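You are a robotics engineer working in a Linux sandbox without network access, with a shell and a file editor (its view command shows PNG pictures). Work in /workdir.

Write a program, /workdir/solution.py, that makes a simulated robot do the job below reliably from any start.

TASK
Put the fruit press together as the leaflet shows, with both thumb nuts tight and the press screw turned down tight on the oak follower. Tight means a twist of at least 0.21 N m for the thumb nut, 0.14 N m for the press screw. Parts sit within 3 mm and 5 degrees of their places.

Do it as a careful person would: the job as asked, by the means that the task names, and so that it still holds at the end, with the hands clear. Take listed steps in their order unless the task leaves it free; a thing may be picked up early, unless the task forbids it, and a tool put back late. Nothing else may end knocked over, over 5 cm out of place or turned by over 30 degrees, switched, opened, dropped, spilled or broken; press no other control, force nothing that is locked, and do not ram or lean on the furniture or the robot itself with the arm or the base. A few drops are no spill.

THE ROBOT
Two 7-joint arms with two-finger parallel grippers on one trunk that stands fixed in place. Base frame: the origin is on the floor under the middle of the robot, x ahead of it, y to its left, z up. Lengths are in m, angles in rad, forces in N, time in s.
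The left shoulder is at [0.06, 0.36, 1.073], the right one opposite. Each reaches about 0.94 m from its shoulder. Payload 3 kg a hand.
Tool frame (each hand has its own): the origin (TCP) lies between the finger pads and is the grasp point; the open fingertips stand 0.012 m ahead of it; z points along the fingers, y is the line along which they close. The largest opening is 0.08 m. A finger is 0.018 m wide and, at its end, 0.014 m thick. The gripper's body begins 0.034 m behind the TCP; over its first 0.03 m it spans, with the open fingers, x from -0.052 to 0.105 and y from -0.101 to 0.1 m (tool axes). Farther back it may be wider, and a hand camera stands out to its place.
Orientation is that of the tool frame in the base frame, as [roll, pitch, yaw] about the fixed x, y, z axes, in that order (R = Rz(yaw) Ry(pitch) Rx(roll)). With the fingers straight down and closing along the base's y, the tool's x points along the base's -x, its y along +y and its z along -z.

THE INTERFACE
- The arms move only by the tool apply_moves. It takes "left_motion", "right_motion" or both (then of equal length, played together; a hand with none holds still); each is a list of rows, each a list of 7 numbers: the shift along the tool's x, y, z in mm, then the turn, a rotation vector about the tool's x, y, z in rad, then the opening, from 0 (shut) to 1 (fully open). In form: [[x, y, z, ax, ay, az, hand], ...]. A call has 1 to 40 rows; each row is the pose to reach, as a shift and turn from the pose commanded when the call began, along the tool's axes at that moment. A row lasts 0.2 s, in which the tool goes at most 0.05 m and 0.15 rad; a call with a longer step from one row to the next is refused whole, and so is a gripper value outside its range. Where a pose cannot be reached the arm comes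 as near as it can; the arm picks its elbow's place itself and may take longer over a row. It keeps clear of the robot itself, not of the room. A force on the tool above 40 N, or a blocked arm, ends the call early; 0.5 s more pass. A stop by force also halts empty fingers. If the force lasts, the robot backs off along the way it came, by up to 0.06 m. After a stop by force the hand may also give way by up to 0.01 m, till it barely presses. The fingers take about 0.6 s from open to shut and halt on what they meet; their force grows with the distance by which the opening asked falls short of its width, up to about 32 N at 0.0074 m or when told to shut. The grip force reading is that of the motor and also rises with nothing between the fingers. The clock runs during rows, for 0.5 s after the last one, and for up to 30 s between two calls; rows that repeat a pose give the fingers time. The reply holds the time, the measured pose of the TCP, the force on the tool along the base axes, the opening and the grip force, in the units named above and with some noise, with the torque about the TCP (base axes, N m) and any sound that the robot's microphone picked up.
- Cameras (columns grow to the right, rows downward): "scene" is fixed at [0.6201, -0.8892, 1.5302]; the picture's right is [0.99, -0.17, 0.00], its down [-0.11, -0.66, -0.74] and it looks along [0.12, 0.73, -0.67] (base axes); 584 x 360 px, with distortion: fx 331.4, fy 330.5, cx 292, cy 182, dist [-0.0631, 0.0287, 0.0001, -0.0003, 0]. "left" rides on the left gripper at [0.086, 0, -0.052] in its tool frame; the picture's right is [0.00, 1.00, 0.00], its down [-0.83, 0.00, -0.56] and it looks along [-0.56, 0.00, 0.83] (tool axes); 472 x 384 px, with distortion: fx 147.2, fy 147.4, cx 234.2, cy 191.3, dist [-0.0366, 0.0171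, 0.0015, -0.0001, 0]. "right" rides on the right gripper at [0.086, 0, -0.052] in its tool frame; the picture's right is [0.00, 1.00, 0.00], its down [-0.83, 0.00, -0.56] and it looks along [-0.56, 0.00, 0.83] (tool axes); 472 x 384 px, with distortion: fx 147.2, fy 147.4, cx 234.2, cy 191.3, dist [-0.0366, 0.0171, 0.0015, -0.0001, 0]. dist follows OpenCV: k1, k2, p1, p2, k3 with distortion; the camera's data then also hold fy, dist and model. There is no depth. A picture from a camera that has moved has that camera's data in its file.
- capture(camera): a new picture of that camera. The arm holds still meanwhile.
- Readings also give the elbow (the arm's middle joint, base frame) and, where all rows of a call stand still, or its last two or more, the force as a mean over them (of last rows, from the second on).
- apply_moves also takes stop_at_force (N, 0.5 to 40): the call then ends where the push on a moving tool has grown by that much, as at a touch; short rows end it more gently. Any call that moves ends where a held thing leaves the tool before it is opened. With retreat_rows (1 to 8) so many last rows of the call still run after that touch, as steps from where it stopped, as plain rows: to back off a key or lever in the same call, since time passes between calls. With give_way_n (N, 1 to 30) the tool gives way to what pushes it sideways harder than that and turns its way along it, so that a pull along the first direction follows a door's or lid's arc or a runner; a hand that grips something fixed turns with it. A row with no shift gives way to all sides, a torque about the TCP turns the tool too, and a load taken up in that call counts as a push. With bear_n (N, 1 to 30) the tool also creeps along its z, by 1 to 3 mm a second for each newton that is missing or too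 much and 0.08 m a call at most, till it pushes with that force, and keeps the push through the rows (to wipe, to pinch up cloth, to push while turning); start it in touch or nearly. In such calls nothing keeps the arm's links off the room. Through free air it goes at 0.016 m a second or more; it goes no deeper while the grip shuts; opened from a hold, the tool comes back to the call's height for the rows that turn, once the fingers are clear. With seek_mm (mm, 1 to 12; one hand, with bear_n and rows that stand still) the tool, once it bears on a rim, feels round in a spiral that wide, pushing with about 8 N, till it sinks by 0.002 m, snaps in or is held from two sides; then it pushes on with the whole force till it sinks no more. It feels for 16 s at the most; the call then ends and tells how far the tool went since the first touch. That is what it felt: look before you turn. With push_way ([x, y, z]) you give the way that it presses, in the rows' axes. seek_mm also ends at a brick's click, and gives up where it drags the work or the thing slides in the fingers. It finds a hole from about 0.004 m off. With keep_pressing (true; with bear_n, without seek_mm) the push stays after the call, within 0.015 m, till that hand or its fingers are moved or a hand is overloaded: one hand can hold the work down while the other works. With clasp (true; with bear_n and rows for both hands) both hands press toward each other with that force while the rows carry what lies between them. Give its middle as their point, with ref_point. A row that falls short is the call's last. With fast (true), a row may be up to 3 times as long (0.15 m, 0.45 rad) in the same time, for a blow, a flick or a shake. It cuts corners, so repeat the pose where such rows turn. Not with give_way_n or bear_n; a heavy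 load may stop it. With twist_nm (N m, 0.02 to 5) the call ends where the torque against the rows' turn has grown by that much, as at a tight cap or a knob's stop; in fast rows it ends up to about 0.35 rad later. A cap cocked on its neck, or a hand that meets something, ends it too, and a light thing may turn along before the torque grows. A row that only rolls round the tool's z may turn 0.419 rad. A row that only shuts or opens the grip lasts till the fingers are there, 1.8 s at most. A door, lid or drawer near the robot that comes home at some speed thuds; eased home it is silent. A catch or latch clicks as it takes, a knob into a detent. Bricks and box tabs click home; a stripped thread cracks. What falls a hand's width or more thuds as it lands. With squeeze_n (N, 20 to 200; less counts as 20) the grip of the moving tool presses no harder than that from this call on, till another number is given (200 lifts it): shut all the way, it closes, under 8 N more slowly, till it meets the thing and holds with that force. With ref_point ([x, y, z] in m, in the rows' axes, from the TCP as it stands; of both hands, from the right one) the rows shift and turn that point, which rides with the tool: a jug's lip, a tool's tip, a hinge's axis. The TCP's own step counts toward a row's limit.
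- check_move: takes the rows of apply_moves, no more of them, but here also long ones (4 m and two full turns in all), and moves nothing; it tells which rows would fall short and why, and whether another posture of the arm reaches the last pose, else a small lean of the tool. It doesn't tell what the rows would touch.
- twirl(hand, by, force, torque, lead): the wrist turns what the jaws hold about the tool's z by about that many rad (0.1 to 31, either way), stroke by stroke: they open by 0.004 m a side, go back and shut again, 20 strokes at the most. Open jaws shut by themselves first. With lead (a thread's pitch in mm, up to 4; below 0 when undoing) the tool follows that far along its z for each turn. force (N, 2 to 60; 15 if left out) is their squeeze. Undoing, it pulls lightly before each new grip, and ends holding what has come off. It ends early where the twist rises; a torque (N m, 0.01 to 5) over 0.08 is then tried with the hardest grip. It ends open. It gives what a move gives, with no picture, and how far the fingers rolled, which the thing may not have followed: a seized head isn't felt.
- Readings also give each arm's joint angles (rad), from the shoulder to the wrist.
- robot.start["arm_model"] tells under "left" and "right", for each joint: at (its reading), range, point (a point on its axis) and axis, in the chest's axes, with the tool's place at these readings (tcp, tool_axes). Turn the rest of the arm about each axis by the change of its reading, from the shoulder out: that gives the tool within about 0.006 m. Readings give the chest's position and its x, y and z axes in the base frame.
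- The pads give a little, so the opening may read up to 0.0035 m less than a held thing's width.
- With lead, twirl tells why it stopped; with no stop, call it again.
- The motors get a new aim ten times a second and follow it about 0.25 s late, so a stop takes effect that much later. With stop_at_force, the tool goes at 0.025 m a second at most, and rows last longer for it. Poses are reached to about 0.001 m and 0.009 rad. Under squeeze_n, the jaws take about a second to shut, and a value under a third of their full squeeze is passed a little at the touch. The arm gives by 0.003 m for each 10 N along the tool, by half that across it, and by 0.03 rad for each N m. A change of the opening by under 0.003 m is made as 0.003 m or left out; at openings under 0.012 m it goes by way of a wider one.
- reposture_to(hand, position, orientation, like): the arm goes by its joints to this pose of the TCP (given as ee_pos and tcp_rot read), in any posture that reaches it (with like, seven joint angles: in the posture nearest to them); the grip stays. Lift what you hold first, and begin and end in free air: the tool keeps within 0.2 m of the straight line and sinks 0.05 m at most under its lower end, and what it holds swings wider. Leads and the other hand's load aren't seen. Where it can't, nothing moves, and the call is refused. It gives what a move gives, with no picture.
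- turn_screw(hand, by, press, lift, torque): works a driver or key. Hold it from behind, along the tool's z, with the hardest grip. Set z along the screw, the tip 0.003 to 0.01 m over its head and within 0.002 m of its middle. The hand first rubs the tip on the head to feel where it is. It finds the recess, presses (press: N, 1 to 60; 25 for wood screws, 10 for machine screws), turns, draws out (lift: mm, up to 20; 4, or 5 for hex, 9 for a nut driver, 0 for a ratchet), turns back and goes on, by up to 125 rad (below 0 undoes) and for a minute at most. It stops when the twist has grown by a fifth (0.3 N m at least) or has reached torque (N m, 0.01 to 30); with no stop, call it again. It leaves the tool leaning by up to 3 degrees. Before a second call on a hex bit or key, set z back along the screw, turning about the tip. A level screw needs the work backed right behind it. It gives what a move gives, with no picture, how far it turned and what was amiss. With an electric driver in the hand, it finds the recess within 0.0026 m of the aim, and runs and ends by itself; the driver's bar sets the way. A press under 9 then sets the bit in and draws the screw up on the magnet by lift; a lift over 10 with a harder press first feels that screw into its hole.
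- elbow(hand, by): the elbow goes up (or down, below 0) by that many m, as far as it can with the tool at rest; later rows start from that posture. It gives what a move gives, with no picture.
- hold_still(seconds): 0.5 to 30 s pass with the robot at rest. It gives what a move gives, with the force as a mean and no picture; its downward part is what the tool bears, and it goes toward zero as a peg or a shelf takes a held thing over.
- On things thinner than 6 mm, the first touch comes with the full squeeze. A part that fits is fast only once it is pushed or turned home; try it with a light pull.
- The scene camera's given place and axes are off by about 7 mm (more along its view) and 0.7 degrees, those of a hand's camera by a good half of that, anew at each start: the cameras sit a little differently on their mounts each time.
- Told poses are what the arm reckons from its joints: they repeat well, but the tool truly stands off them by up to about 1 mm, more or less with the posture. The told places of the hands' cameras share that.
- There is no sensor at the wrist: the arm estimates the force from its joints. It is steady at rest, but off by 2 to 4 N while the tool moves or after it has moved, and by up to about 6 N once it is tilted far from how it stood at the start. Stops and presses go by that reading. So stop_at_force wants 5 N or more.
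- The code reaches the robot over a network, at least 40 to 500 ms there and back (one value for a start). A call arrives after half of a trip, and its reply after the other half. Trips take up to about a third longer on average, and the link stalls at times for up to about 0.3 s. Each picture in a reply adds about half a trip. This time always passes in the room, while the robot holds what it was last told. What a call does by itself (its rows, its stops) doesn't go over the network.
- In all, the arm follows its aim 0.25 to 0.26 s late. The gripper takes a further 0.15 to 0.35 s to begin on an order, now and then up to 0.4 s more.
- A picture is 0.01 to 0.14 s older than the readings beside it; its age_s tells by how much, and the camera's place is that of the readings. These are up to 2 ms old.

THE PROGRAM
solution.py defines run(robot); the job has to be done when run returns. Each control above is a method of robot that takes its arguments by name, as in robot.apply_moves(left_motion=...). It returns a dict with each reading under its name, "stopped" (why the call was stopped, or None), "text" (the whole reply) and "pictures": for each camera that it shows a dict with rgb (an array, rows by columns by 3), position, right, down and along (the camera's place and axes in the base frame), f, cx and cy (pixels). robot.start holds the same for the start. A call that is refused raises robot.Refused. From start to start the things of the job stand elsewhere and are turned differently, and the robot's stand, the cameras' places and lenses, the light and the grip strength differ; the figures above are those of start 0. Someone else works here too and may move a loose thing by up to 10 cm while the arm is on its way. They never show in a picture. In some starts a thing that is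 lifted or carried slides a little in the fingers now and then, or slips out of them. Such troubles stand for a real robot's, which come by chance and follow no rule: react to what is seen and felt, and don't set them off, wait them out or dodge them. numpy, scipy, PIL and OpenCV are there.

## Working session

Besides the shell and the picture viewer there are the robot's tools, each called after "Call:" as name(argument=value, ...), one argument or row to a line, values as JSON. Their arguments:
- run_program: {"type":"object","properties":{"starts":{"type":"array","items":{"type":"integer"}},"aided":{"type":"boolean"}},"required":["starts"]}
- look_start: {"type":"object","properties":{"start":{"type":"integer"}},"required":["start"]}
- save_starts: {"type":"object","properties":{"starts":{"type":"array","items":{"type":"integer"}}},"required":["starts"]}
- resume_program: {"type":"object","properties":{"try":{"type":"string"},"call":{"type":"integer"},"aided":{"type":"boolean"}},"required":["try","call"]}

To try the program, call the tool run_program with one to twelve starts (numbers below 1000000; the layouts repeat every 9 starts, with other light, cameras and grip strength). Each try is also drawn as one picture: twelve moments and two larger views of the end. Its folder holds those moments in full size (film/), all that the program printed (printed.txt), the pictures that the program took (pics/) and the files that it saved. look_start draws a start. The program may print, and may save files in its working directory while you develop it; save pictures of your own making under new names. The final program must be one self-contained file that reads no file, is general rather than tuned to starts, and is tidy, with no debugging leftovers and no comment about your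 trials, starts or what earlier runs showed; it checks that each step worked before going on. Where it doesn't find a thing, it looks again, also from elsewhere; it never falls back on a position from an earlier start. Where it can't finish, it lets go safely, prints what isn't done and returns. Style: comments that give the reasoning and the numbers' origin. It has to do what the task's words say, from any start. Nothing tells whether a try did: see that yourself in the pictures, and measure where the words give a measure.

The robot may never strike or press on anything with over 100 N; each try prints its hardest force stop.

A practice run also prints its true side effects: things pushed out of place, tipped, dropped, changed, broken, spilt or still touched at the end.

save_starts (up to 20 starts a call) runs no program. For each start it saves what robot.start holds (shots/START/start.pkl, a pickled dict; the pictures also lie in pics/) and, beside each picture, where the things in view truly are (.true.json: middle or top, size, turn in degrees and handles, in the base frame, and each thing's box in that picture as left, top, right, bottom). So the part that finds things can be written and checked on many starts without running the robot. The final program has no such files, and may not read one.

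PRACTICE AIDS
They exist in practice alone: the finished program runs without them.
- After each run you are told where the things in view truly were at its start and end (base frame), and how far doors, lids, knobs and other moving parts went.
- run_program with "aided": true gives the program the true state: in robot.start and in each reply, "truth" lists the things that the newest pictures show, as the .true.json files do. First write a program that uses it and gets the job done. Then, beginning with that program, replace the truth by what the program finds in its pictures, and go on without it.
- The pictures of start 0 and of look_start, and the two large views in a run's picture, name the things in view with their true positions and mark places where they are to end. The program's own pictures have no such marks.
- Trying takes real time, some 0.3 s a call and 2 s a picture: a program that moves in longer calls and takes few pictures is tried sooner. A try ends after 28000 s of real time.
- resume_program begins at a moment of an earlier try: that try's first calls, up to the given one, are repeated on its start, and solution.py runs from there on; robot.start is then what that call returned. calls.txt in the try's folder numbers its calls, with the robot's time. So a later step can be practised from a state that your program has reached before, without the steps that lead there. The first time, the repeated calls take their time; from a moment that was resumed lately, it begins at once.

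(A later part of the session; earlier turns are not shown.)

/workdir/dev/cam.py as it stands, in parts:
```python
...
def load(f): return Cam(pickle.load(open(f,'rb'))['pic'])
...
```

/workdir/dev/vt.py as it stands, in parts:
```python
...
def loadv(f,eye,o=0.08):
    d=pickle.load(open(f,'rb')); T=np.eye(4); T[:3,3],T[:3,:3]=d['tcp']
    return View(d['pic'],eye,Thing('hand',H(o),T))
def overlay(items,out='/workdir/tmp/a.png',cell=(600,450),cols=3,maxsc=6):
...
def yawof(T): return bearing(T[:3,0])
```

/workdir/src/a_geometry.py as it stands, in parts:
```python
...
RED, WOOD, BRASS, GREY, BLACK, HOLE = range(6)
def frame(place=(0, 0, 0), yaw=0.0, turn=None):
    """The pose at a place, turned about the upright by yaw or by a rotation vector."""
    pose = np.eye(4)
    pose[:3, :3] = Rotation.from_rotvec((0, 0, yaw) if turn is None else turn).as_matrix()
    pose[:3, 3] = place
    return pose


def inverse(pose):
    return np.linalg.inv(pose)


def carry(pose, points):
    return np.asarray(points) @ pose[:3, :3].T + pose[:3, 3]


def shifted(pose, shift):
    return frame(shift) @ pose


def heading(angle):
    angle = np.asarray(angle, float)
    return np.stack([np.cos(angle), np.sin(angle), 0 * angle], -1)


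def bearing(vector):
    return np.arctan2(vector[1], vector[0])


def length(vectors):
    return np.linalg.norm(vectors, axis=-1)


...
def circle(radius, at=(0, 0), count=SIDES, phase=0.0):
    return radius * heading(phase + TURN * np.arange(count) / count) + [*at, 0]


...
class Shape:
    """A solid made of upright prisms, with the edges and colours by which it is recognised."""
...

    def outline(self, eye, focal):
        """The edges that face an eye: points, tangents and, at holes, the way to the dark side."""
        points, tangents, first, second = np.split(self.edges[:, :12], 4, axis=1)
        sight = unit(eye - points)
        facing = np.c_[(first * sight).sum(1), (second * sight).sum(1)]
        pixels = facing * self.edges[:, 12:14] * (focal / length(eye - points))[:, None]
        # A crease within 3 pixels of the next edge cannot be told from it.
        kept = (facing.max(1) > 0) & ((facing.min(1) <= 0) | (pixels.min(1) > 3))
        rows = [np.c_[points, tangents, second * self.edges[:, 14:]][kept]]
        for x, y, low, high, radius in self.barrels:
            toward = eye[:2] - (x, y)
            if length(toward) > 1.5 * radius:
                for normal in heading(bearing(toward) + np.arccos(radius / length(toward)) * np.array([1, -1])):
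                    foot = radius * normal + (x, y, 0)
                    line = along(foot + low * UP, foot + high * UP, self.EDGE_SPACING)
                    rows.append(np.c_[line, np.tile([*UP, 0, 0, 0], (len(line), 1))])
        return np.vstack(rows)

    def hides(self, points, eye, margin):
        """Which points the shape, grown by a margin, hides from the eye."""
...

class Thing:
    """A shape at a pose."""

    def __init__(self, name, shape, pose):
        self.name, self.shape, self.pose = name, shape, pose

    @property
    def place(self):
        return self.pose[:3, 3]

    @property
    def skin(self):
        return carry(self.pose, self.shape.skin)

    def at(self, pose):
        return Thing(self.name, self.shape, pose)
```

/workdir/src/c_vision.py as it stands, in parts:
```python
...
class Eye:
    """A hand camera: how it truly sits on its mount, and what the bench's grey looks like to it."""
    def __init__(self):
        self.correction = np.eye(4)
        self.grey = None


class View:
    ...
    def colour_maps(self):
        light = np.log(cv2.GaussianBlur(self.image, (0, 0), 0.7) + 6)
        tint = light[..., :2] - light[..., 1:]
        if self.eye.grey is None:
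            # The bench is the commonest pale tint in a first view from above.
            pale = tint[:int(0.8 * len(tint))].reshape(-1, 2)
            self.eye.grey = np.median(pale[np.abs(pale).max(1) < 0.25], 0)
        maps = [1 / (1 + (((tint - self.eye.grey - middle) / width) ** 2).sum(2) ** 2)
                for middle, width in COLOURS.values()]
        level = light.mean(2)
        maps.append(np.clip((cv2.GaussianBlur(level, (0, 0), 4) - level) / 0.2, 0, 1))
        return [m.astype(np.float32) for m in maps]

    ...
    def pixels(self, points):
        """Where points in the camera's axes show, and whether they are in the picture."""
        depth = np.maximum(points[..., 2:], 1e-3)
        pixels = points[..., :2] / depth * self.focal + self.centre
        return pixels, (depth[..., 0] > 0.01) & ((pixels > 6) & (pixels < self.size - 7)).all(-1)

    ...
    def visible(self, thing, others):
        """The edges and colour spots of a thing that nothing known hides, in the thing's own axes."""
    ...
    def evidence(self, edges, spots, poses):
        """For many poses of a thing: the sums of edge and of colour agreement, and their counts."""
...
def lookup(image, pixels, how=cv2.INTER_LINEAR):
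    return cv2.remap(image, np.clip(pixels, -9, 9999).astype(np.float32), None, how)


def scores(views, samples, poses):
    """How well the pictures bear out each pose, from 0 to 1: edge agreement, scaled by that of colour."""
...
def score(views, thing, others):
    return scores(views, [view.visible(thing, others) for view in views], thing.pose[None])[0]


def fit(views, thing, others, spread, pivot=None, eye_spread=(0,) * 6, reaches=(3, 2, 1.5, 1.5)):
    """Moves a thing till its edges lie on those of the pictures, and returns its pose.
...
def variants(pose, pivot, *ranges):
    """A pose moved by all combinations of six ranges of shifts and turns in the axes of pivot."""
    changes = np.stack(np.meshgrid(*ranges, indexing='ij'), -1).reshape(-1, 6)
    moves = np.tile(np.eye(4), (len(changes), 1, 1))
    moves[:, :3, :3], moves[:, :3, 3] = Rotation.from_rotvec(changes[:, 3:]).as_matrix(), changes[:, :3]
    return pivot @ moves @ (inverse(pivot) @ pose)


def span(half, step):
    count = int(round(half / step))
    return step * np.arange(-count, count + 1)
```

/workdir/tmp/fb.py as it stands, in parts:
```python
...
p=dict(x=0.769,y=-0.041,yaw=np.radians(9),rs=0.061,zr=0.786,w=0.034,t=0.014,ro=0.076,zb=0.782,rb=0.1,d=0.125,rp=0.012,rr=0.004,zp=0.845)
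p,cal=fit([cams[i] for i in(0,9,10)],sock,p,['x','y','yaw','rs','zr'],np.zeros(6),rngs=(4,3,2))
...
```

View /workdir/tmp/a.png

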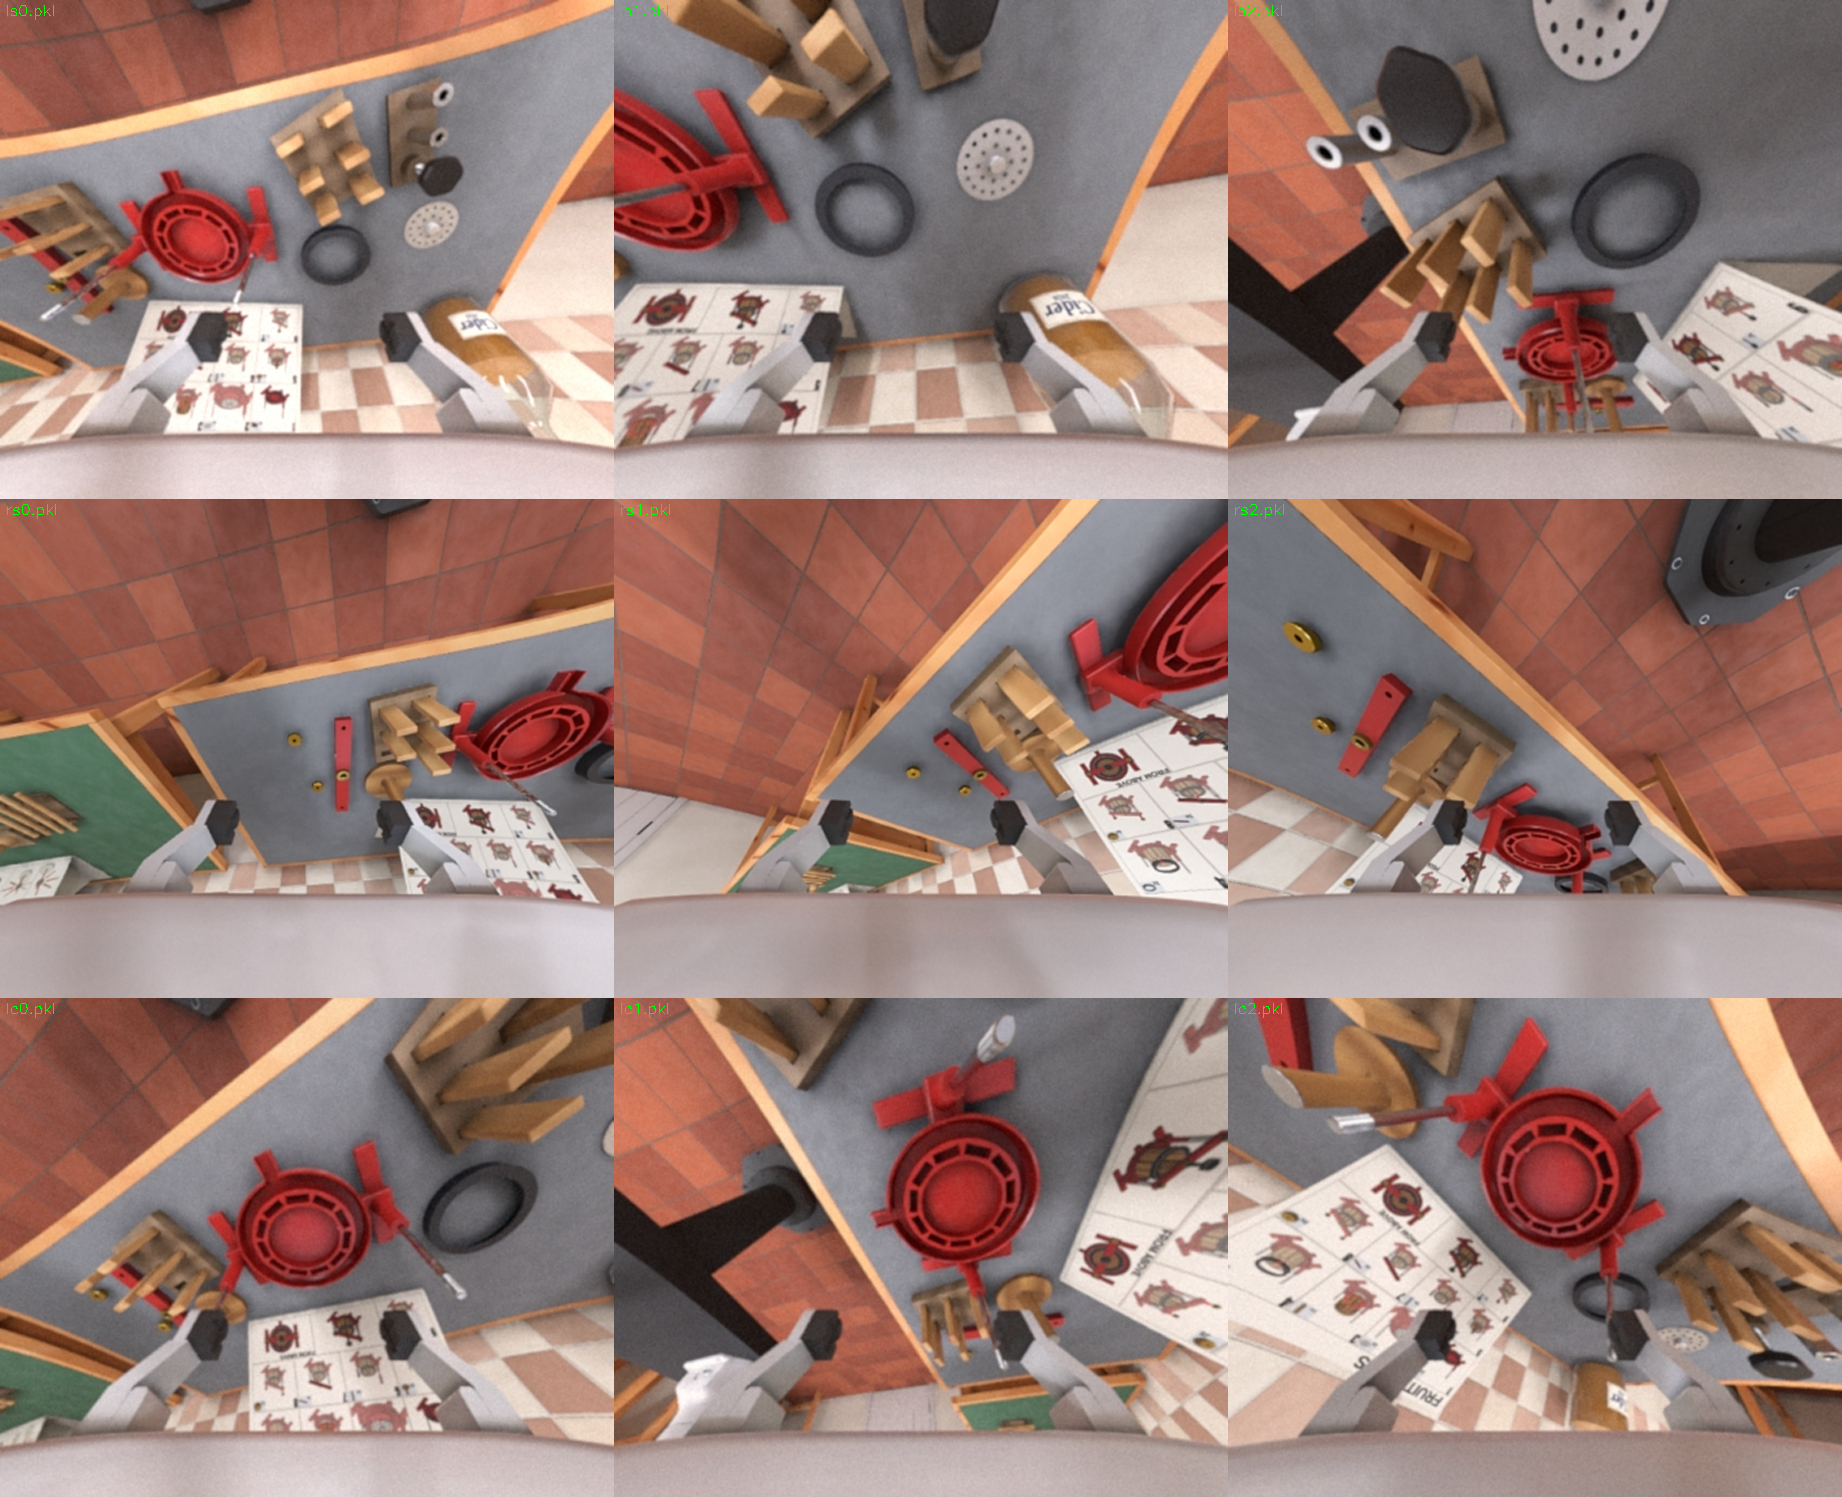

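View /workdir/tmp/b.png

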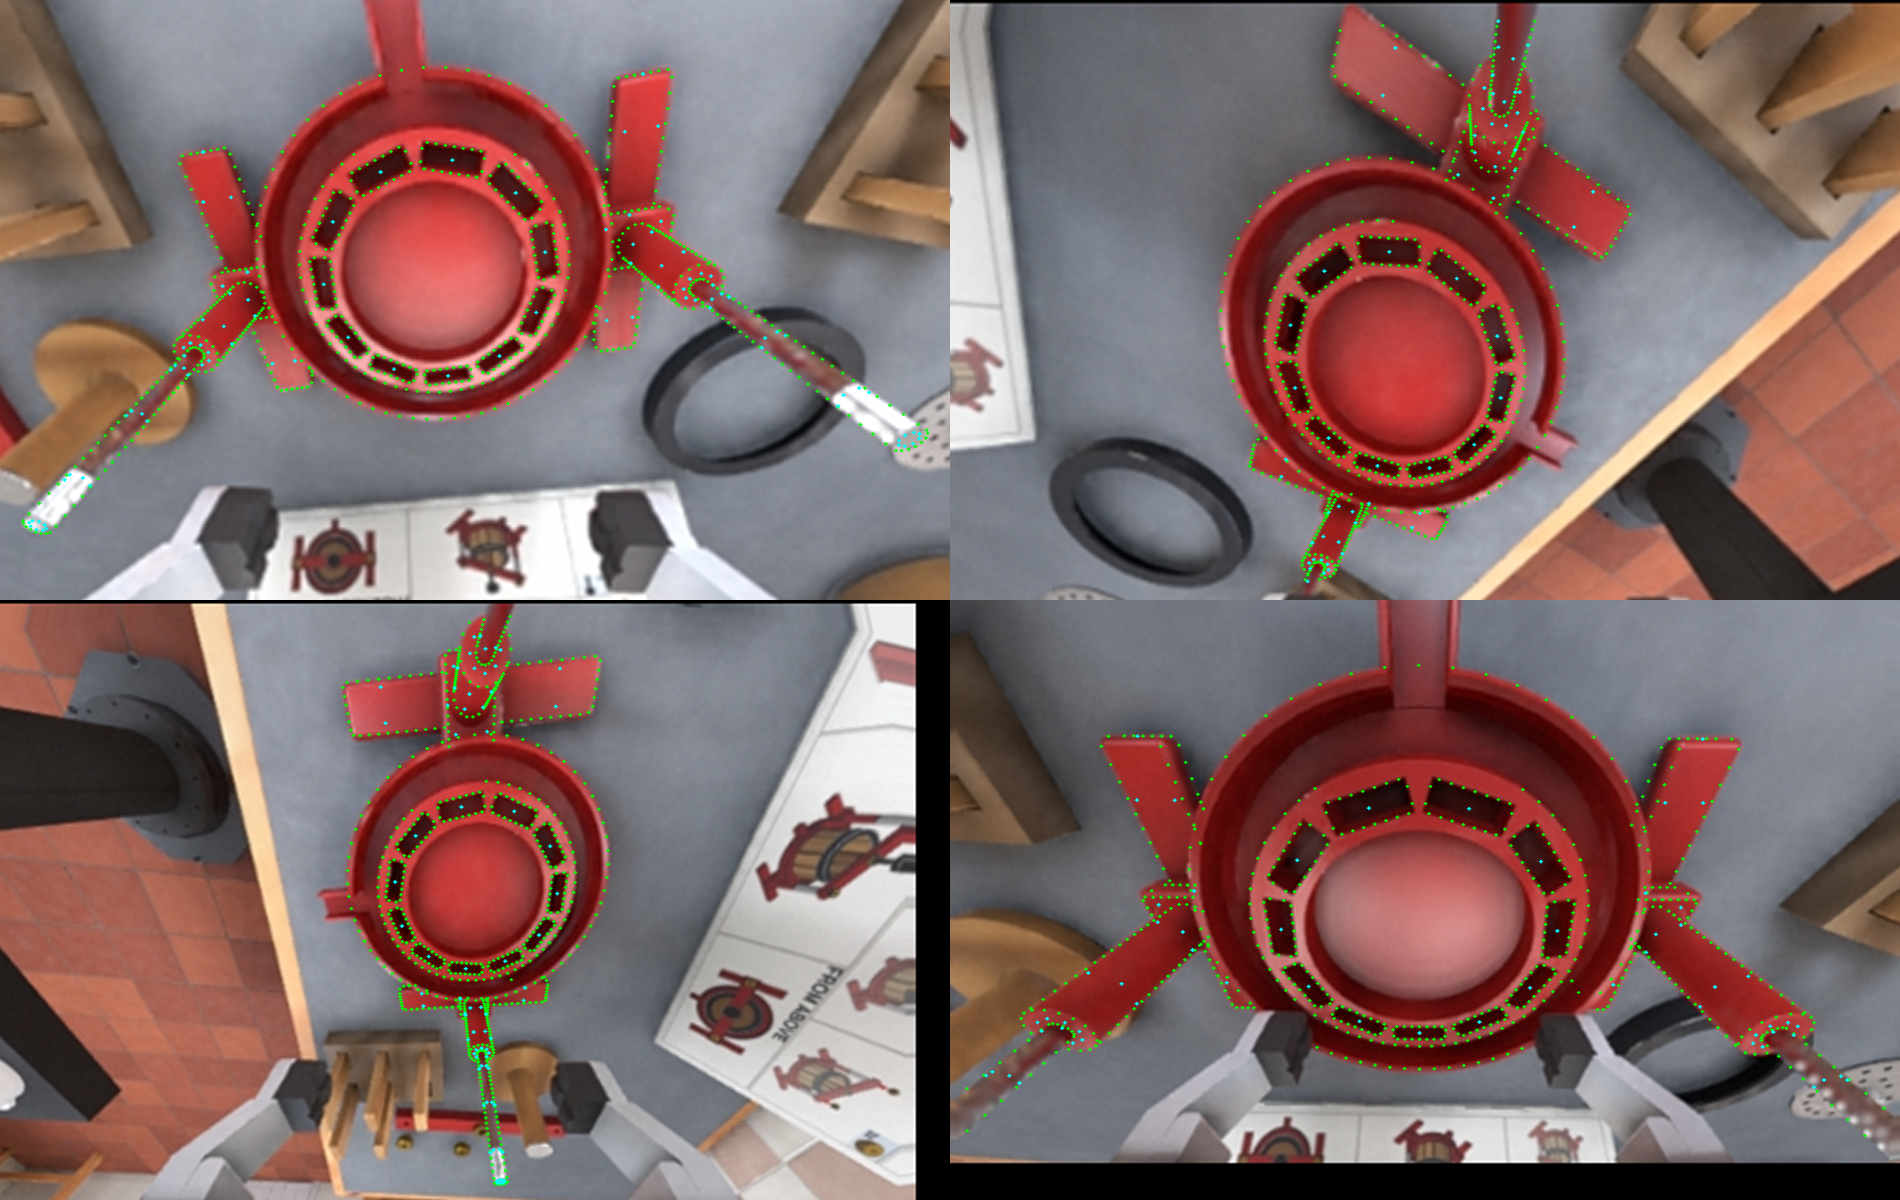

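```bash
cd /workdir; python3 - <<'E'
s=open('src/a_geometry.py').read()
s=s.replace('''    def outline(self, eye, focal):''','''    def join(self, other, pose):
        """Adds another shape that stands upright on this one."""
        pose = frame(pose[:3, 3], bearing(pose[:3, 0]))
        self.hulls = np.concatenate([self.hulls, other.hulls @ inverse(pose)])
        self.balls = np.vstack([self.balls, np.c_[carry(pose, other.balls[:, :3]), other.balls[:, 3]]])
        self.skin = np.vstack([self.skin, carry(pose, other.skin)])
        self.spots = np.vstack([self.spots, np.c_[carry(pose, other.spots[:, :3]), other.spots[:, 3]]])
        ways = (other.edges[:, 3:12].reshape(-1, 3) @ pose[:3, :3].T).reshape(-1, 9)
        self.edges = np.vstack([self.edges, np.c_[carry(pose, other.edges[:, :3]), ways, other.edges[:, 12:]]])
        for x, y, low, high, radius in other.barrels:
            x, y, z = carry(pose, (x, y, 0))
            self.barrels.append((x, y, z + low, z + high, radius))
        return self

    def outline(self, eye, focal):''')
s=s[:s.index('class Thing:')]+'''class Thing:
    """A shape at a pose, with the things that ride on it."""

    def __init__(self, name, shape, pose):
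        self.name, self.shape, self.pose = name, shape, pose
        self.riders = []

    @property
    def place(self):
        return self.pose[:3, 3]

    @property
    def skin(self):
        return carry(self.pose, self.shape.skin)

    def at(self, pose):
        return Thing(self.name, self.shape, pose)

    def move_to(self, pose):
        for rider in self.riders:
            rider.move_to(pose @ inverse(self.pose) @ rider.pose)
        self.pose = pose

    def laden(self):
        """The thing and its riders as one solid."""
        shape = Shape()
        for member in [self, *self.riders]:
            shape.join(member.shape, inverse(self.pose) @ member.pose)
        return Thing(self.name, shape, self.pose)
'''
open('src/a_geometry.py','w').write(s)
s=open('src/c_vision.py').read()
s=s.replace('''        level = light.mean(2)
''','''        level = light.mean(2)
        maps.append(maps[GREY] * np.clip((self.eye.level - level - 0.2) / 0.3, 0, 1))
''').replace('''            pale = tint[:int(0.8 * len(tint))].reshape(-1, 2)
            self.eye.grey = np.median(pale[np.abs(pale).max(1) < 0.25], 0)
''','''            pale = np.abs(tint).max(2) < 0.25
            pale[int(0.8 * len(pale)):] = False
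            self.eye.grey, self.eye.level = np.median(tint[pale], 0), np.median(light[pale])
''').replace("        self.grey = None\n","        self.grey = self.level = None\n")
s+='''

def match(views, thing, others, shift, turn, step=0.002):
    """The best pose of a thing on its support within a shift and a turn of where it is, and its score."""
    size = length(thing.shape.skin[:, :2]).max()
    poses = variants(thing.pose, frame(thing.place), span(shift, step), span(shift, step), [0], [0], [0],
                     span(turn, 1.5 * step / size))
    marks = scores(views, [view.visible(thing, others) for view in views], poses)
    return poses[marks.argmax()], marks.max()


def settle(views, thing, others, shift, turn):
    """Like match, but to a fraction of a pixel."""
    pose, _ = match(views, thing, others, shift, turn)
    pose = fit(views, thing.at(pose), others, (0.003, 0.003, 0, 0, 0, 0.2 * turn))
    return pose, score(views, thing.at(pose), others)


def search(views, thing, others, middle, half, turn, tries=12):
    """Looks for a thing all over a piece of the bench; returns poses and scores, the best first.

    turn: how far, either way, it may be turned from how it stands now.
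    Its colours, on a coarse grid, pick the places at which its edges are then tried.
    """
    step, size = 0.008, length(thing.shape.skin[:, :2]).max()
    yaw_step = min(0.3, 2 * step / size)
    start = shifted(thing.pose, (middle - thing.place) * (1, 1, 0))
    poses = variants(start, frame(start[:3, 3]), span(half[0], step), span(half[1], step), [0], [0], [0], span(turn, yaw_step))
    spots = thing.shape.spots[thing.shape.spots[:, 3] != HOLE]
    spots = spots[~thing.shape.hides(spots[:, :3], 0.5 * thing.pose[2, :3], -0.0005)]
    spots = spots[np.random.default_rng(0).permutation(len(spots))[:32]]
    marks = np.zeros(len(poses))
    for chunk in np.array_split(np.arange(len(poses)), len(poses) // 20000 + 1):
        *_, agreement, count = sum(view.evidence([], spots, poses[chunk]) for view in views)
        marks[chunk] = agreement / (count + 0.3 * len(spots))
    for other in others:
        if other.shape is not thing.shape:
            pass
    found = []
    corners = carry(inverse(start), start[:3, 3] + circle(0.5 * size * (turn > 0), count=2))
    ends = corners @ poses[:, :3, :3].transpose(0, 2, 1) + poses[:, None, :3, 3]
    for _ in range(tries):
        best = marks.argmax()
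        if marks[best] < 0.15:
            break
        marks[length(ends - ends[best]).max(1) < 2.6 * step] = 0
        found.append(match(views, thing.at(poses[best]), others, 1.6 * step, yaw_step * (turn > 0), 0.003))
    found.sort(key=lambda hit: -hit[1])
    return sorted((settle(views, thing.at(pose), others, 0.006, 0.1 * (turn > 0)) for pose, _ in found[:4]), key=lambda hit: -hit[1])
'''
open('src/c_vision.py','w').write(s)
E
cat > dev/t1.py <<'E'
exec(open('/workdir/dev/vt.py').read())
out={}
for n in range(1,10):
    D=f'/workdir/runs/011_start{n}/'; T=pickle.load(open(D+'start.pk','rb'))['truth']
    t=[x for x in T if x['name']=='press base'][0]; by=np.radians(t['yaw']+90); A=np.array(t['centre'])+0.014*heading(by)
    for h in 'lr':
        e=Eye(); v0=loadv(D+h+'s0.pkl',e); t0=time.time()
        b=Thing('base',BASE,frame((0.75,0,0.74)))
        r=search([v0],b,[],np.array([0.75,0,0]),(0.2,0.3),np.pi); t1=time.time()
        b.pose=r[0][0]; p0=b.pose
        vs=[loadv(D+h+f'c{k}.pkl',e) for k in range(4)]
        b.pose=match(vs,b,[],0.015,0.1)[0]
        b.pose=fit(vs,b,[],(.01,.01,.01,0,0,.05),eye_spread=(.005,.005,.007,.008,.008,.008),reaches=(8,6,4,3,2,1.5,1.5))
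        print(n,h,[round(x[1],2) for x in r],((p0[:2,3]-A[:2])*1000).round(1),round(yawof(p0)-by,3),'|',((b.place-[*A[:2],.74])*1000).round(1),round(yawof(b.pose)-by,3),[round(score([v],b,[]),2) for v in vs],(e.correction[:3,3]*1000).round(1),round(t1-t0,1),round(time.time()-t1,1),e.grey.round(2),e.level.round(2))
        out[n,h]=(e.correction,e.grey,e.level,b.pose)
pickle.dump(out,open('/workdir/tmp/cal9.pk','wb'))
E
python3 dev/t1.py
```

```text
1 l [np.float64(0.56), np.float64(0.56), np.float64(0.34), np.float64(0.34)] [ 2.9 -5.8] -0.009 | [ 1.   0.6 -0. ] 0.005 [np.float64(0.59), np.float64(0.61), np.float64(0.62), np.float64(0.6)] [-0.8 -1.2  3.1] 2.9 1.7 [ 0.02 -0.03] 5.0
1 r [np.float64(0.57), np.float64(0.57), np.float64(0.57), np.float64(0.3)] [ 2.9 -1.8] -0.004 | [ 0.4  0.7 -0.1] 0.002 [np.float64(0.65), np.float64(0.66), np.float64(0.69), np.float64(0.66)] [-0.7  1.  -7.5] 2.3 2.0 [-0.01 -0.05] 4.8
2 l [np.float64(0.62), np.float64(0.62), np.float64(0.36), np.float64(0.36)] [-3.  -3.9] -0.009 | [-0.  -0.  -0.2] -0.005 [np.float64(0.65), np.float64(0.67), np.float64(0.69), np.float64(0.67)] [ 1.9 -2.9  3.1] 2.7 1.9 [-0.06 -0.08] 4.94
2 r [np.float64(0.63), np.float64(0.63), np.float64(0.63), np.float64(0.63)] [ 1.3 -4.6] -0.011 | [-0.1  0.1 -1.1] -0.009 [np.float64(0.69), np.float64(0.73), np.float64(0.71), np.float64(0.68)] [ 1.9 -1.8 -1.1] 2.7 2.0 [-0.05 -0.09] 4.94
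3 l [np.float64(0.54), np.float64(0.29), np.float64(0.29), np.float64(0.23)] [-2.2  1.7] -0.006 | [ 0.   1.1 -2. ] -0.004 [np.float64(0.63), np.float64(0.61), np.float64(0.69), np.float64(0.63)] [ 1.4  0.6 -0.1] 2.5 1.8 [ 0.02 -0.04] 4.87
3 r [np.float64(0.58), np.float64(0.36), np.float64(0.36), np.float64(0.36)] [-1.5  0.1] -0.011 | [-0.7  0.4  0.2] -0.013 [np.float64(0.58), np.float64(0.66), np.float64(0.65), np.float64(0.6)] [ 1.5 -1.1  1.3] 3.2 1.8 [-0.   -0.04] 4.92
4 l [np.float64(0.56), np.float64(0.56), np.float64(0.56), np.float64(0.34)] [-3.2  6.3] 0.012 | [-0.   0.2  0.4] 0.006 [np.float64(0.66), np.float64(0.7), np.float64(0.69), np.float64(0.64)] [-3.1  2.4 -4.6] 3.0 2.2 [-0.06 -0.06] 4.79
4 r [np.float64(0.57), np.float64(0.57), np.float64(0.57), np.float64(0.34)] [  3.3 -11.9] -0.015 | [-0.1 -0.  -0.6] 0.002 [np.float64(0.62), np.float64(0.67), np.float64(0.66), np.float64(0.62)] [ 5.6 -4.5 -5.1] 2.8 1.8 [-0.04 -0.04] 4.96
5 l [np.float64(0.61), np.float64(0.36), np.float64(0.36), np.float64(0.29)] [ 2.3 -7.2] -0.011 | [-0.1 -0.9  0.8] -0.008 [np.float64(0.61), np.float64(0.66), np.float64(0.68), np.float64(0.61)] [ 2.4 -4.3 -1. ] 2.4 1.8 [-0.02 -0.06] 4.91
5 r [np.float64(0.58), np.float64(0.58), np.float64(0.34), np.float64(0.34)] [ -2.4 -10.1] -0.022 | [ 0.6 -0.6 -0.5] -0.007 [np.float64(0.63), np.float64(0.66), np.float64(0.7), np.float64(0.63)] [ 2.8  1.4 -0.6] 3.5 1.9 [-0.03 -0.05] 4.91
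6 l [np.float64(0.61), np.float64(0.61), np.float64(0.34), np.float64(0.34)] [3.1 4.7] 0.003 | [ 0.2 -0.9 -0.2] -0.001 [np.float64(0.64), np.float64(0.66), np.float64(0.68), np.float64(0.65)] [-4.5 -2.9 -1.9] 2.5 1.9 [-0.02 -0.04] 4.79
6 r [np.float64(0.62), np.float64(0.61), np.float64(0.37), np.float64(0.37)] [1.2 0.7] 0.003 | [ 0.8 -0.8 -1.5] -0.003 [np.float64(0.66), np.float64(0.66), np.float64(0.69), np.float64(0.64)] [ 0.4 -1.8  7.2] 2.8 2.0 [-0.01 -0.02] 4.76
7 l [np.float64(0.5), np.float64(0.3), np.float64(0.28), np.float64(0.2)] [1.  9.2] 0.005 | [ 0.9 -0.  -0.7] -0.004 [np.float64(0.59), np.float64(0.68), np.float64(0.61), np.float64(0.61)] [ -2.2  -3.8 -10.5] 3.0 1.7 [ 0.01 -0.07] 4.93
7 r [np.float64(0.54), np.float64(0.32), np.float64(0.26), np.float64(0.25)] [ 0.6 -2.5] -0.011 | [ 1.  -0.5 -1.6] -0.007 [np.float64(0.57), np.float64(0.62), np.float64(0.61), np.float64(0.57)] [-1.4 -0.  -1.2] 2.4 2.0 [ 0.01 -0.05] 4.92
8 l [np.float64(0.5), np.float64(0.5), np.float64(0.31), np.float64(0.31)] [-0.6  4.4] 0.018 | [0.4 0.6 0.3] -0.001 [np.float64(0.67), np.float64(0.7), np.float64(0.7), np.float64(0.66)] [ -0.6   0.1 -10.1] 2.8 2.0 [-0.03 -0.05] 4.78
8 r [np.float64(0.64), np.float64(0.64), np.float64(0.64), np.float64(0.64)] [ 1.6 -0.2] 0.003 | [ 0.8 -0.5  1. ] -0.004 [np.float64(0.65), np.float64(0.66), np.float64(0.71), np.float64(0.69)] [ 3.4 -4.5  4.1] 2.5 1.7 [ 0.   -0.04] 4.86
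9 l [np.float64(0.6), np.float64(0.6), np.float64(0.37), np.float64(0.37)] [ 3.2 -6.8] -0.01 | [ 1.2  0.7 -0.7] -0.005 [np.float64(0.65), np.float64(0.74), np.float64(0.68), np.float64(0.64)] [ 2.1 -1.3  2.6] 2.5 1.9 [ 0.02 -0.02] 4.83
9 r [np.float64(0.47), np.float64(0.47), np.float64(0.3), np.float64(0.3)] [-2.  -6.3] -0.032 | [0.7 0.1 1.1] -0.01 [np.float64(0.6), np.float64(0.67), np.float64(0.66), np.float64(0.61)] [ -1.6  -0.3 -10.6] 2.7 1.8 [ 0.03 -0.03] 4.89
```

```bash
cd /workdir; cat > dev/t2.py <<'E'
exec(open('/workdir/dev/vt.py').read())
out={}
for n in range(1,10):
    D=f'/workdir/runs/011_start{n}/'
    old=pickle.load(open('/workdir/tmp/cal9.pk','rb'))
    for h in 'lr':
        e=Eye(); e.correction,e.grey,e.level,p=old[n,h]; p=p.copy(); p[2,3]=0.74
        b=Thing('base',BASE,p); vs=[loadv(D+h+f'c{k}.pkl',e) for k in range(4)]; c0=e.correction
        b.pose=fit(vs,b,[],(.01,.01,0,0,0,.05),eye_spread=(.005,.005,.007,.008,.008,.008),reaches=(3,2,1.5,1.5))
        print(n,h,((b.place-p[:3,3])*1000).round(1),((e.correction-c0)[:3,3]*1000).round(1))
        out[n,h]=(e.correction,e.grey,e.level,b.pose)
pickle.dump(out,open('/workdir/tmp/cal9b.pk','wb'))
E
python3 dev/t2.py
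cat > dev/t3.py <<'E'
exec(open('/workdir/dev/vt.py').read())
cal=pickle.load(open('/workdir/tmp/cal9b.pk','rb'))
def load(n):
    D=f'/workdir/runs/011_start{n}/'; vs=[]
    for h in 'lr':
        e=Eye(); e.correction,e.grey,e.level,p=cal[n,h]
        vs+=[loadv(D+h+k+'.pkl',e) for k in('s0','s1')]
    return vs,Thing('base',BASE,p),pickle.load(open(D+'start.pk','rb'))['truth']
if __name__=='__main__':
  res={}
  for n in map(int,sys.argv[1:]):
    vs,b,T=load(n); known=[b]; O=frame((0.75,0,0.74))
    rack=Thing('rack',RACK,O); rack.riders=[Thing('stave',STAVE,O@frame((*s,RACK_FLOOR))) for s in RACK_SLOTS]
    st=Thing('stand',STAND,O); st.riders=[Thing('sleeve',SLEEVE,O@frame((x,0,STAND_TOP))) for x in STAND_PEGS]+[Thing('screw',SCREW,O@frame((STAND_SCREW,0,0)))]
    for th,turn,side in[(rack.laden(),np.pi/2,1),(rack.laden(),np.pi/2,-1),(st.laden(),np.pi,1),(Thing('hoop',HOOP,O),0,1),(Thing('disc',DISC,O),0,1),(Thing('follower',FOLLOWER,O),0,-1),(Thing('bar',BAR,O),np.pi/2,-1),(Thing('nut',NUT,O),0,-1),(Thing('nut',NUT,O),0,-1)]:
        t0=time.time(); v=vs[:2] if side>0 else vs[2:]
        r=search(v,th,known,np.array([0.77,b.place[1]+0.38*side,0]),(0.25,0.3),turn)
        print(n,th.name,[f'{x[1]:.2f}@{x[0][0,3]:.3f},{x[0][1,3]:.3f}' for x in r],round(time.time()-t0,1))
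        if r: known.append(th.at(r[0][0]))
    res[n]=[(k.name,k.pose) for k in known]
    overlay([(v,known,known) for v in vs],out=f'/workdir/tmp/o{n}.png',cell=(900,560),cols=2)
E
python3 dev/t3.py 1 2
```

```text
1 l [0. 0. 0.] [-0.1  0.1  0. ]
1 r [-0.  0.  0.] [ 0.   0.1 -0.1]
2 l [-0.  0.  0.] [-0.   0.  -0.1]
2 r [-0.1  0.   0. ] [ 0.1  0.5 -0.8]
3 l [-0.1 -0.2  0. ] [-0.2  0.7 -1.6]
3 r [ 0. -0.  0.] [-0.  -0.1  0.1]
4 l [0. 0. 0.] [-0.  -0.2  0.3]
4 r [-0.1 -0.   0. ] [ 0.1  0.3 -0.4]
5 l [0.1 0.  0. ] [ 0.1 -0.4  0.6]
5 r [-0.1  0.   0. ] [-0.   0.1 -0.3]
6 l [-0.  0.  0.] [-0.  -0.  -0.1]
6 r [-0.2  0.   0. ] [ 0.1  0.6 -1. ]
7 l [-0.  0.  0.] [-0.1  0.1 -0.4]
7 r [-0.2  0.   0. ] [ 0.   0.6 -1.1]
8 l [0. 0. 0.] [-0.  -0.1  0.2]
8 r [ 0.1 -0.1  0. ] [-0.2 -0.4  0.8]
9 l [-0.1 -0.   0. ] [-0.1  0.3 -0.5]
9 r [ 0.1 -0.   0. ] [-0.2 -0.6  0.7]
1 rack ['0.41@0.628,0.367', '0.10@1.026,0.746', '0.09@1.032,0.769', '0.07@1.025,0.788'] 1.7
1 rack ['0.47@0.754,-0.131', '0.47@0.754,-0.131', '0.47@0.754,-0.131', '0.27@0.751,-0.128'] 1.8
1 stand ['0.20@0.631,0.556', '0.16@0.658,0.548', '0.14@0.671,0.531', '0.13@0.674,0.513'] 1.8
1 hoop ['0.60@0.832,0.404', '0.60@0.832,0.404', '0.60@0.832,0.404', '0.28@0.831,0.421'] 0.2
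1 disc ['0.18@0.755,0.599', '0.18@0.755,0.599', '0.18@0.755,0.599', '0.05@0.765,0.617'] 0.4
1 follower ['0.21@0.751,-0.133', '0.20@0.751,-0.132', '0.20@0.751,-0.132', '0.19@0.745,-0.101'] 0.3
1 bar ['0.51@0.882,-0.240', '0.51@0.882,-0.240', '0.51@0.882,-0.240', '0.51@0.882,-0.240'] 1.3
1 nut ['0.50@0.788,-0.355', '0.43@0.930,-0.300', '0.22@0.893,-0.244', '0.13@0.911,-0.083'] 0.2
1 nut ['0.43@0.930,-0.300', '0.26@0.788,-0.357', '0.22@0.893,-0.244', '0.13@0.911,-0.083'] 0.2
2 rack ['0.45@0.656,0.298', '0.45@0.656,0.298', '0.44@0.656,0.298', '0.29@0.606,0.313'] 1.8
2 rack ['0.43@0.711,-0.235', '0.37@0.659,-0.239', '0.37@0.659,-0.239', '0.37@0.659,-0.240'] 1.8
2 stand ['0.17@0.699,0.484', '0.13@0.722,0.443', '0.01@1.034,0.527', '0.01@1.016,0.536'] 1.8
2 hoop ['0.67@0.857,0.306', '0.67@0.857,0.306', '0.27@0.859,0.323', '0.26@0.861,0.323'] 0.2
2 disc ['0.19@0.839,0.467', '0.19@0.839,0.467', '0.19@0.839,0.468', '0.19@0.839,0.467'] 0.4
2 follower ['0.46@0.910,-0.221', '0.19@0.723,-0.233', '0.18@0.758,-0.203', '0.18@0.758,-0.203'] 0.3
2 bar ['0.56@0.878,-0.344', '0.56@0.878,-0.344', '0.56@0.878,-0.344', '0.56@0.878,-0.344'] 1.3
2 nut ['0.61@0.740,-0.453', '0.56@0.801,-0.456', '0.24@0.884,-0.350', '0.00@0.920,-0.230'] 0.2
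2 nut ['0.56@0.801,-0.456', '0.24@0.884,-0.350', '0.00@0.740,-0.453', '0.00@0.920,-0.230'] 0.2
```

View /workdir/tmp/o1.png

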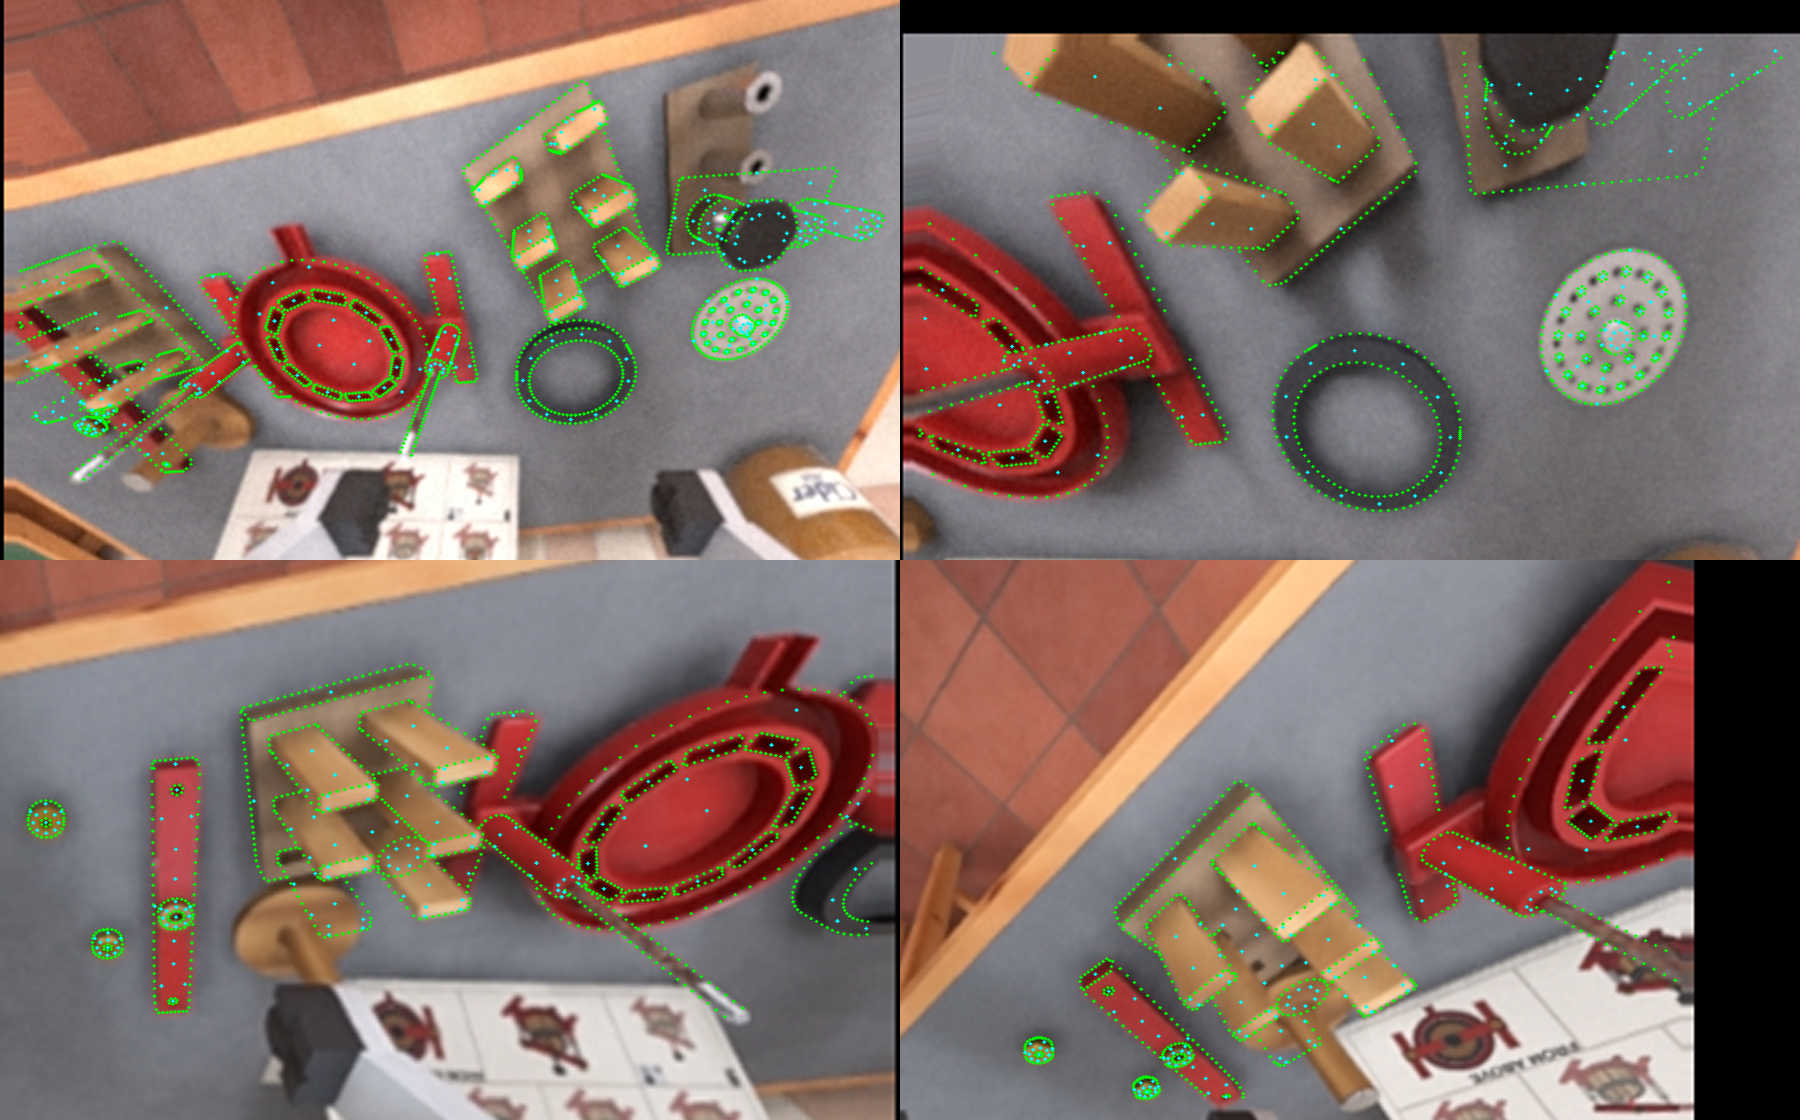

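```bash
cd /workdir; cat > dev/t4.py <<'E'
exec(open('/workdir/dev/t3.py').read().split("if __name__")[0])
from collections import defaultdict
S=defaultdict(list); poses={}
for n in range(1,10):
    vs,b,T=load(n); known=[b]; O=frame((0.75,0,0.74))
    for t in T:
        sh={'pierced drain disc':DISC,'basket stave':STAVE,'black hoop':HOOP,'oak follower':FOLLOWER,'red crossbar':BAR}.get(t['name'])
        if sh: known.append(Thing(t['name'],sh,frame((*t['centre'][:2],t['foot_top_z'][0]),np.radians(t['yaw']+(90 if sh is STAVE else 0)))))
    rack=Thing('rack',RACK,O); rack.riders=[Thing('stave',STAVE,O@frame((*s,RACK_FLOOR))) for s in RACK_SLOTS]
    for side in 1,-1:
        r=search(vs[:2] if side>0 else vs[2:],rack.laden(),[b],np.array([0.7,b.place[1]+0.28*side,0]),(0.12,0.08),np.pi/2); known.append(rack.at(r[0][0]))
    st=Thing('stand',STAND,O); st.riders=[Thing('sleeve',SLEEVE,O@frame((x,0,STAND_TOP))) for x in STAND_PEGS]+[Thing('screw',SCREW,O@frame((STAND_SCREW,0,0)))]
    kn=search(vs[:2],st.riders[2].at(O),known,np.array([0.7,b.place[1]+0.43,0]),(0.15,0.12),0.5)[0][0]
    L=st.laden(); r=max((settle(vs[:2],L.at(frame(kn[:3,3],a)@frame((-0.04,0,0))),known,0.008,0.1) for a in np.arange(-0.8,0.9,0.2)),key=lambda x:x[1])
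    st.move_to(r[0]); known+=[st,*st.riders]; print(n,st.place,yawof(st.pose),r[1])
    for k in range(2):
        r=search(vs[2:],Thing('nut',NUT,O),known,np.array([0.77,b.place[1]-0.42,0]),(0.25,0.25),0); known.append(Thing('nut',NUT,r[0][0]))
    poses[n]=[(k.name,k.pose) for k in known]
    for v in vs:
        light=np.log(cv2.GaussianBlur(v.image,(0,0),0.7)+6); f=np.dstack([light[...,:2]-light[...,1:]-v.eye.grey,light.mean(2)-v.eye.level]).astype(np.float32)
        for k in known:
            e,s=v.visible(k,known)
            if len(s):
                val=lookup(f,v.pixels(carry(inverse(v.pose)@k.pose,s[:,:3]))[0][None])[0]
                for sp,x in zip(s,val): S[k.name,int(sp[3]),'top' if k.name=='sleeve' and sp[2]>0.07 else ''].append(x)
        S['bench',0,'']+=list(f[40:200:10,100:400:10].reshape(-1,3)[np.abs(f[40:200:10,100:400:10,:2]).max(2).ravel()<0.12])
    if n in(3,4,7): overlay([(v,known,known) for v in vs],out=f'/workdir/tmp/o{n}.png',cell=(900,560),cols=2)
for k,x in S.items():
    x=np.array(x); print(k,len(x),*[np.percentile(x[:,i],[10,25,50,75,90]).round(2) for i in range(3)])
pickle.dump(poses,open('/workdir/tmp/poses9.pk','wb'))
E
python3 dev/t4.py
```

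```text
1 [0.5961 0.5042 0.74  ] 0.29344608231509617 0.4084087687674857
2 [0.6444 0.4547 0.74  ] -0.16860345434084043 0.4031667465030162
3 [0.7345 0.2545 0.74  ] 0.20920683050882807 0.40942554466456166
4 [0.6583 0.463  0.74  ] 0.19441320768352252 0.45493443877797535
5 [0.7478 0.3455 0.74  ] -0.08208551733060752 0.39948043439130715
6 [0.7013 0.3497 0.74  ] -0.1545697231421314 0.3964265753351385
7 [0.7039 0.403  0.74  ] 0.03057624664599974 0.4543062853345822
8 [0.6448 0.5348 0.74  ] -0.0449939671382747 0.4566638770621067
9 [0.7335 0.3933 0.74  ] 0.15561706955114749 0.45666910155253365
('base', 0, '') 1079 [0.71 0.91 1.08 1.22 1.31] [0.02 0.04 0.07 0.09 0.11] [-0.82 -0.65 -0.48 -0.35 -0.24]
('base', 5, '') 292 [1.48 1.62 1.77 1.93 2.03] [0.04 0.07 0.1  0.12 0.14] [-1.98 -1.83 -1.59 -1.36 -1.15]
('pierced drain disc', 3, '') 493 [0.02 0.03 0.05 0.07 0.09] [0.02 0.03 0.06 0.07 0.08] [0.02 0.14 0.24 0.35 0.44]
('pierced drain disc', 5, '') 492 [0.03 0.05 0.06 0.08 0.09] [0.02 0.04 0.06 0.08 0.09] [-0.1   0.    0.09  0.17  0.25]
('basket stave', 1, '') 1500 [0.17 0.21 0.26 0.3  0.34] [0.25 0.3  0.34 0.4  0.44] [-0.21 -0.09  0.12  0.27  0.36]
('black hoop', 4, '') 293 [-0.    0.01  0.02  0.04  0.06] [-0.03 -0.02 -0.01  0.01  0.03] [-0.75 -0.67 -0.58 -0.5  -0.4 ]
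('oak follower', 1, '') 633 [0.04 0.14 0.31 0.35 0.38] [0.05 0.12 0.38 0.45 0.49] [-0.45 -0.33 -0.18  0.09  0.55]
('red crossbar', 0, '') 183 [0.55 0.77 0.96 1.06 1.15] [-0.    0.05  0.07  0.09  0.11] [-0.51 -0.43 -0.35 -0.23 -0.14]
('red crossbar', 2, '') 215 [0.18 0.22 0.28 0.39 0.57] [0.38 0.44 0.49 0.53 0.57] [-0.56 -0.38 -0.22 -0.06  0.08]
('rack', 1, '') 80 [0.1  0.12 0.16 0.21 0.25] [0.1  0.13 0.17 0.24 0.31] [-1.06 -0.63 -0.4  -0.13 -0.02]
('rack', 5, '') 14 [0.17 0.17 0.2  0.26 0.29] [0.18 0.2  0.24 0.35 0.37] [-1.17 -1.15 -1.05 -0.96 -0.68]
('stand', 1, '') 168 [0.11 0.15 0.17 0.2  0.22] [0.12 0.16 0.19 0.24 0.27] [-0.77 -0.56 -0.4  -0.27 -0.14]
('sleeve', 3, 'top') 241 [0.02 0.03 0.05 0.07 0.08] [0.02 0.04 0.06 0.07 0.08] [-0.01  0.04  0.16  0.32  0.47]
('sleeve', 5, 'top') 30 [0.04 0.05 0.08 0.17 0.26] [0.03 0.04 0.09 0.16 0.31] [-2.03 -1.74 -1.41 -1.01 -0.44]
('sleeve', 3, '') 213 [0.11 0.13 0.17 0.19 0.21] [0.09 0.13 0.19 0.23 0.25] [-0.55 -0.47 -0.36 -0.24 -0.13]
('screw', 4, '') 315 [0.01 0.04 0.07 0.09 0.11] [0.01 0.02 0.05 0.07 0.1 ] [-1.05 -0.94 -0.8  -0.51 -0.22]
('nut', 2, '') 447 [0.16 0.19 0.24 0.27 0.3 ] [0.4  0.49 0.7  0.88 0.99] [-0.56 -0.41 -0.28 -0.18 -0.07]
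('nut', 5, '') 39 [0.28 0.35 0.42 0.47 0.52] [0.77 1.14 1.36 1.5  1.6 ] [-1.77 -1.43 -1.16 -0.67 -0.41]
('bench', 0, '') 8259 [-0.02 -0.01 -0.01  0.    0.03] [-0.02 -0.01 -0.01  0.    0.02] [-0.29 -0.13 -0.03  0.07  0.17]
('red crossbar', 5, '') 57 [0.48 0.89 1.16 1.42 1.62] [0.04 0.08 0.13 0.71 0.93] [-2.05 -1.71 -1.14 -0.77 -0.59]
('screw', 3, '') 4 [0.01 0.02 0.03 0.03 0.04] [0.01 0.02 0.02 0.03 0.03] [-0.37 -0.32 -0.28 -0.22 -0.13]
```

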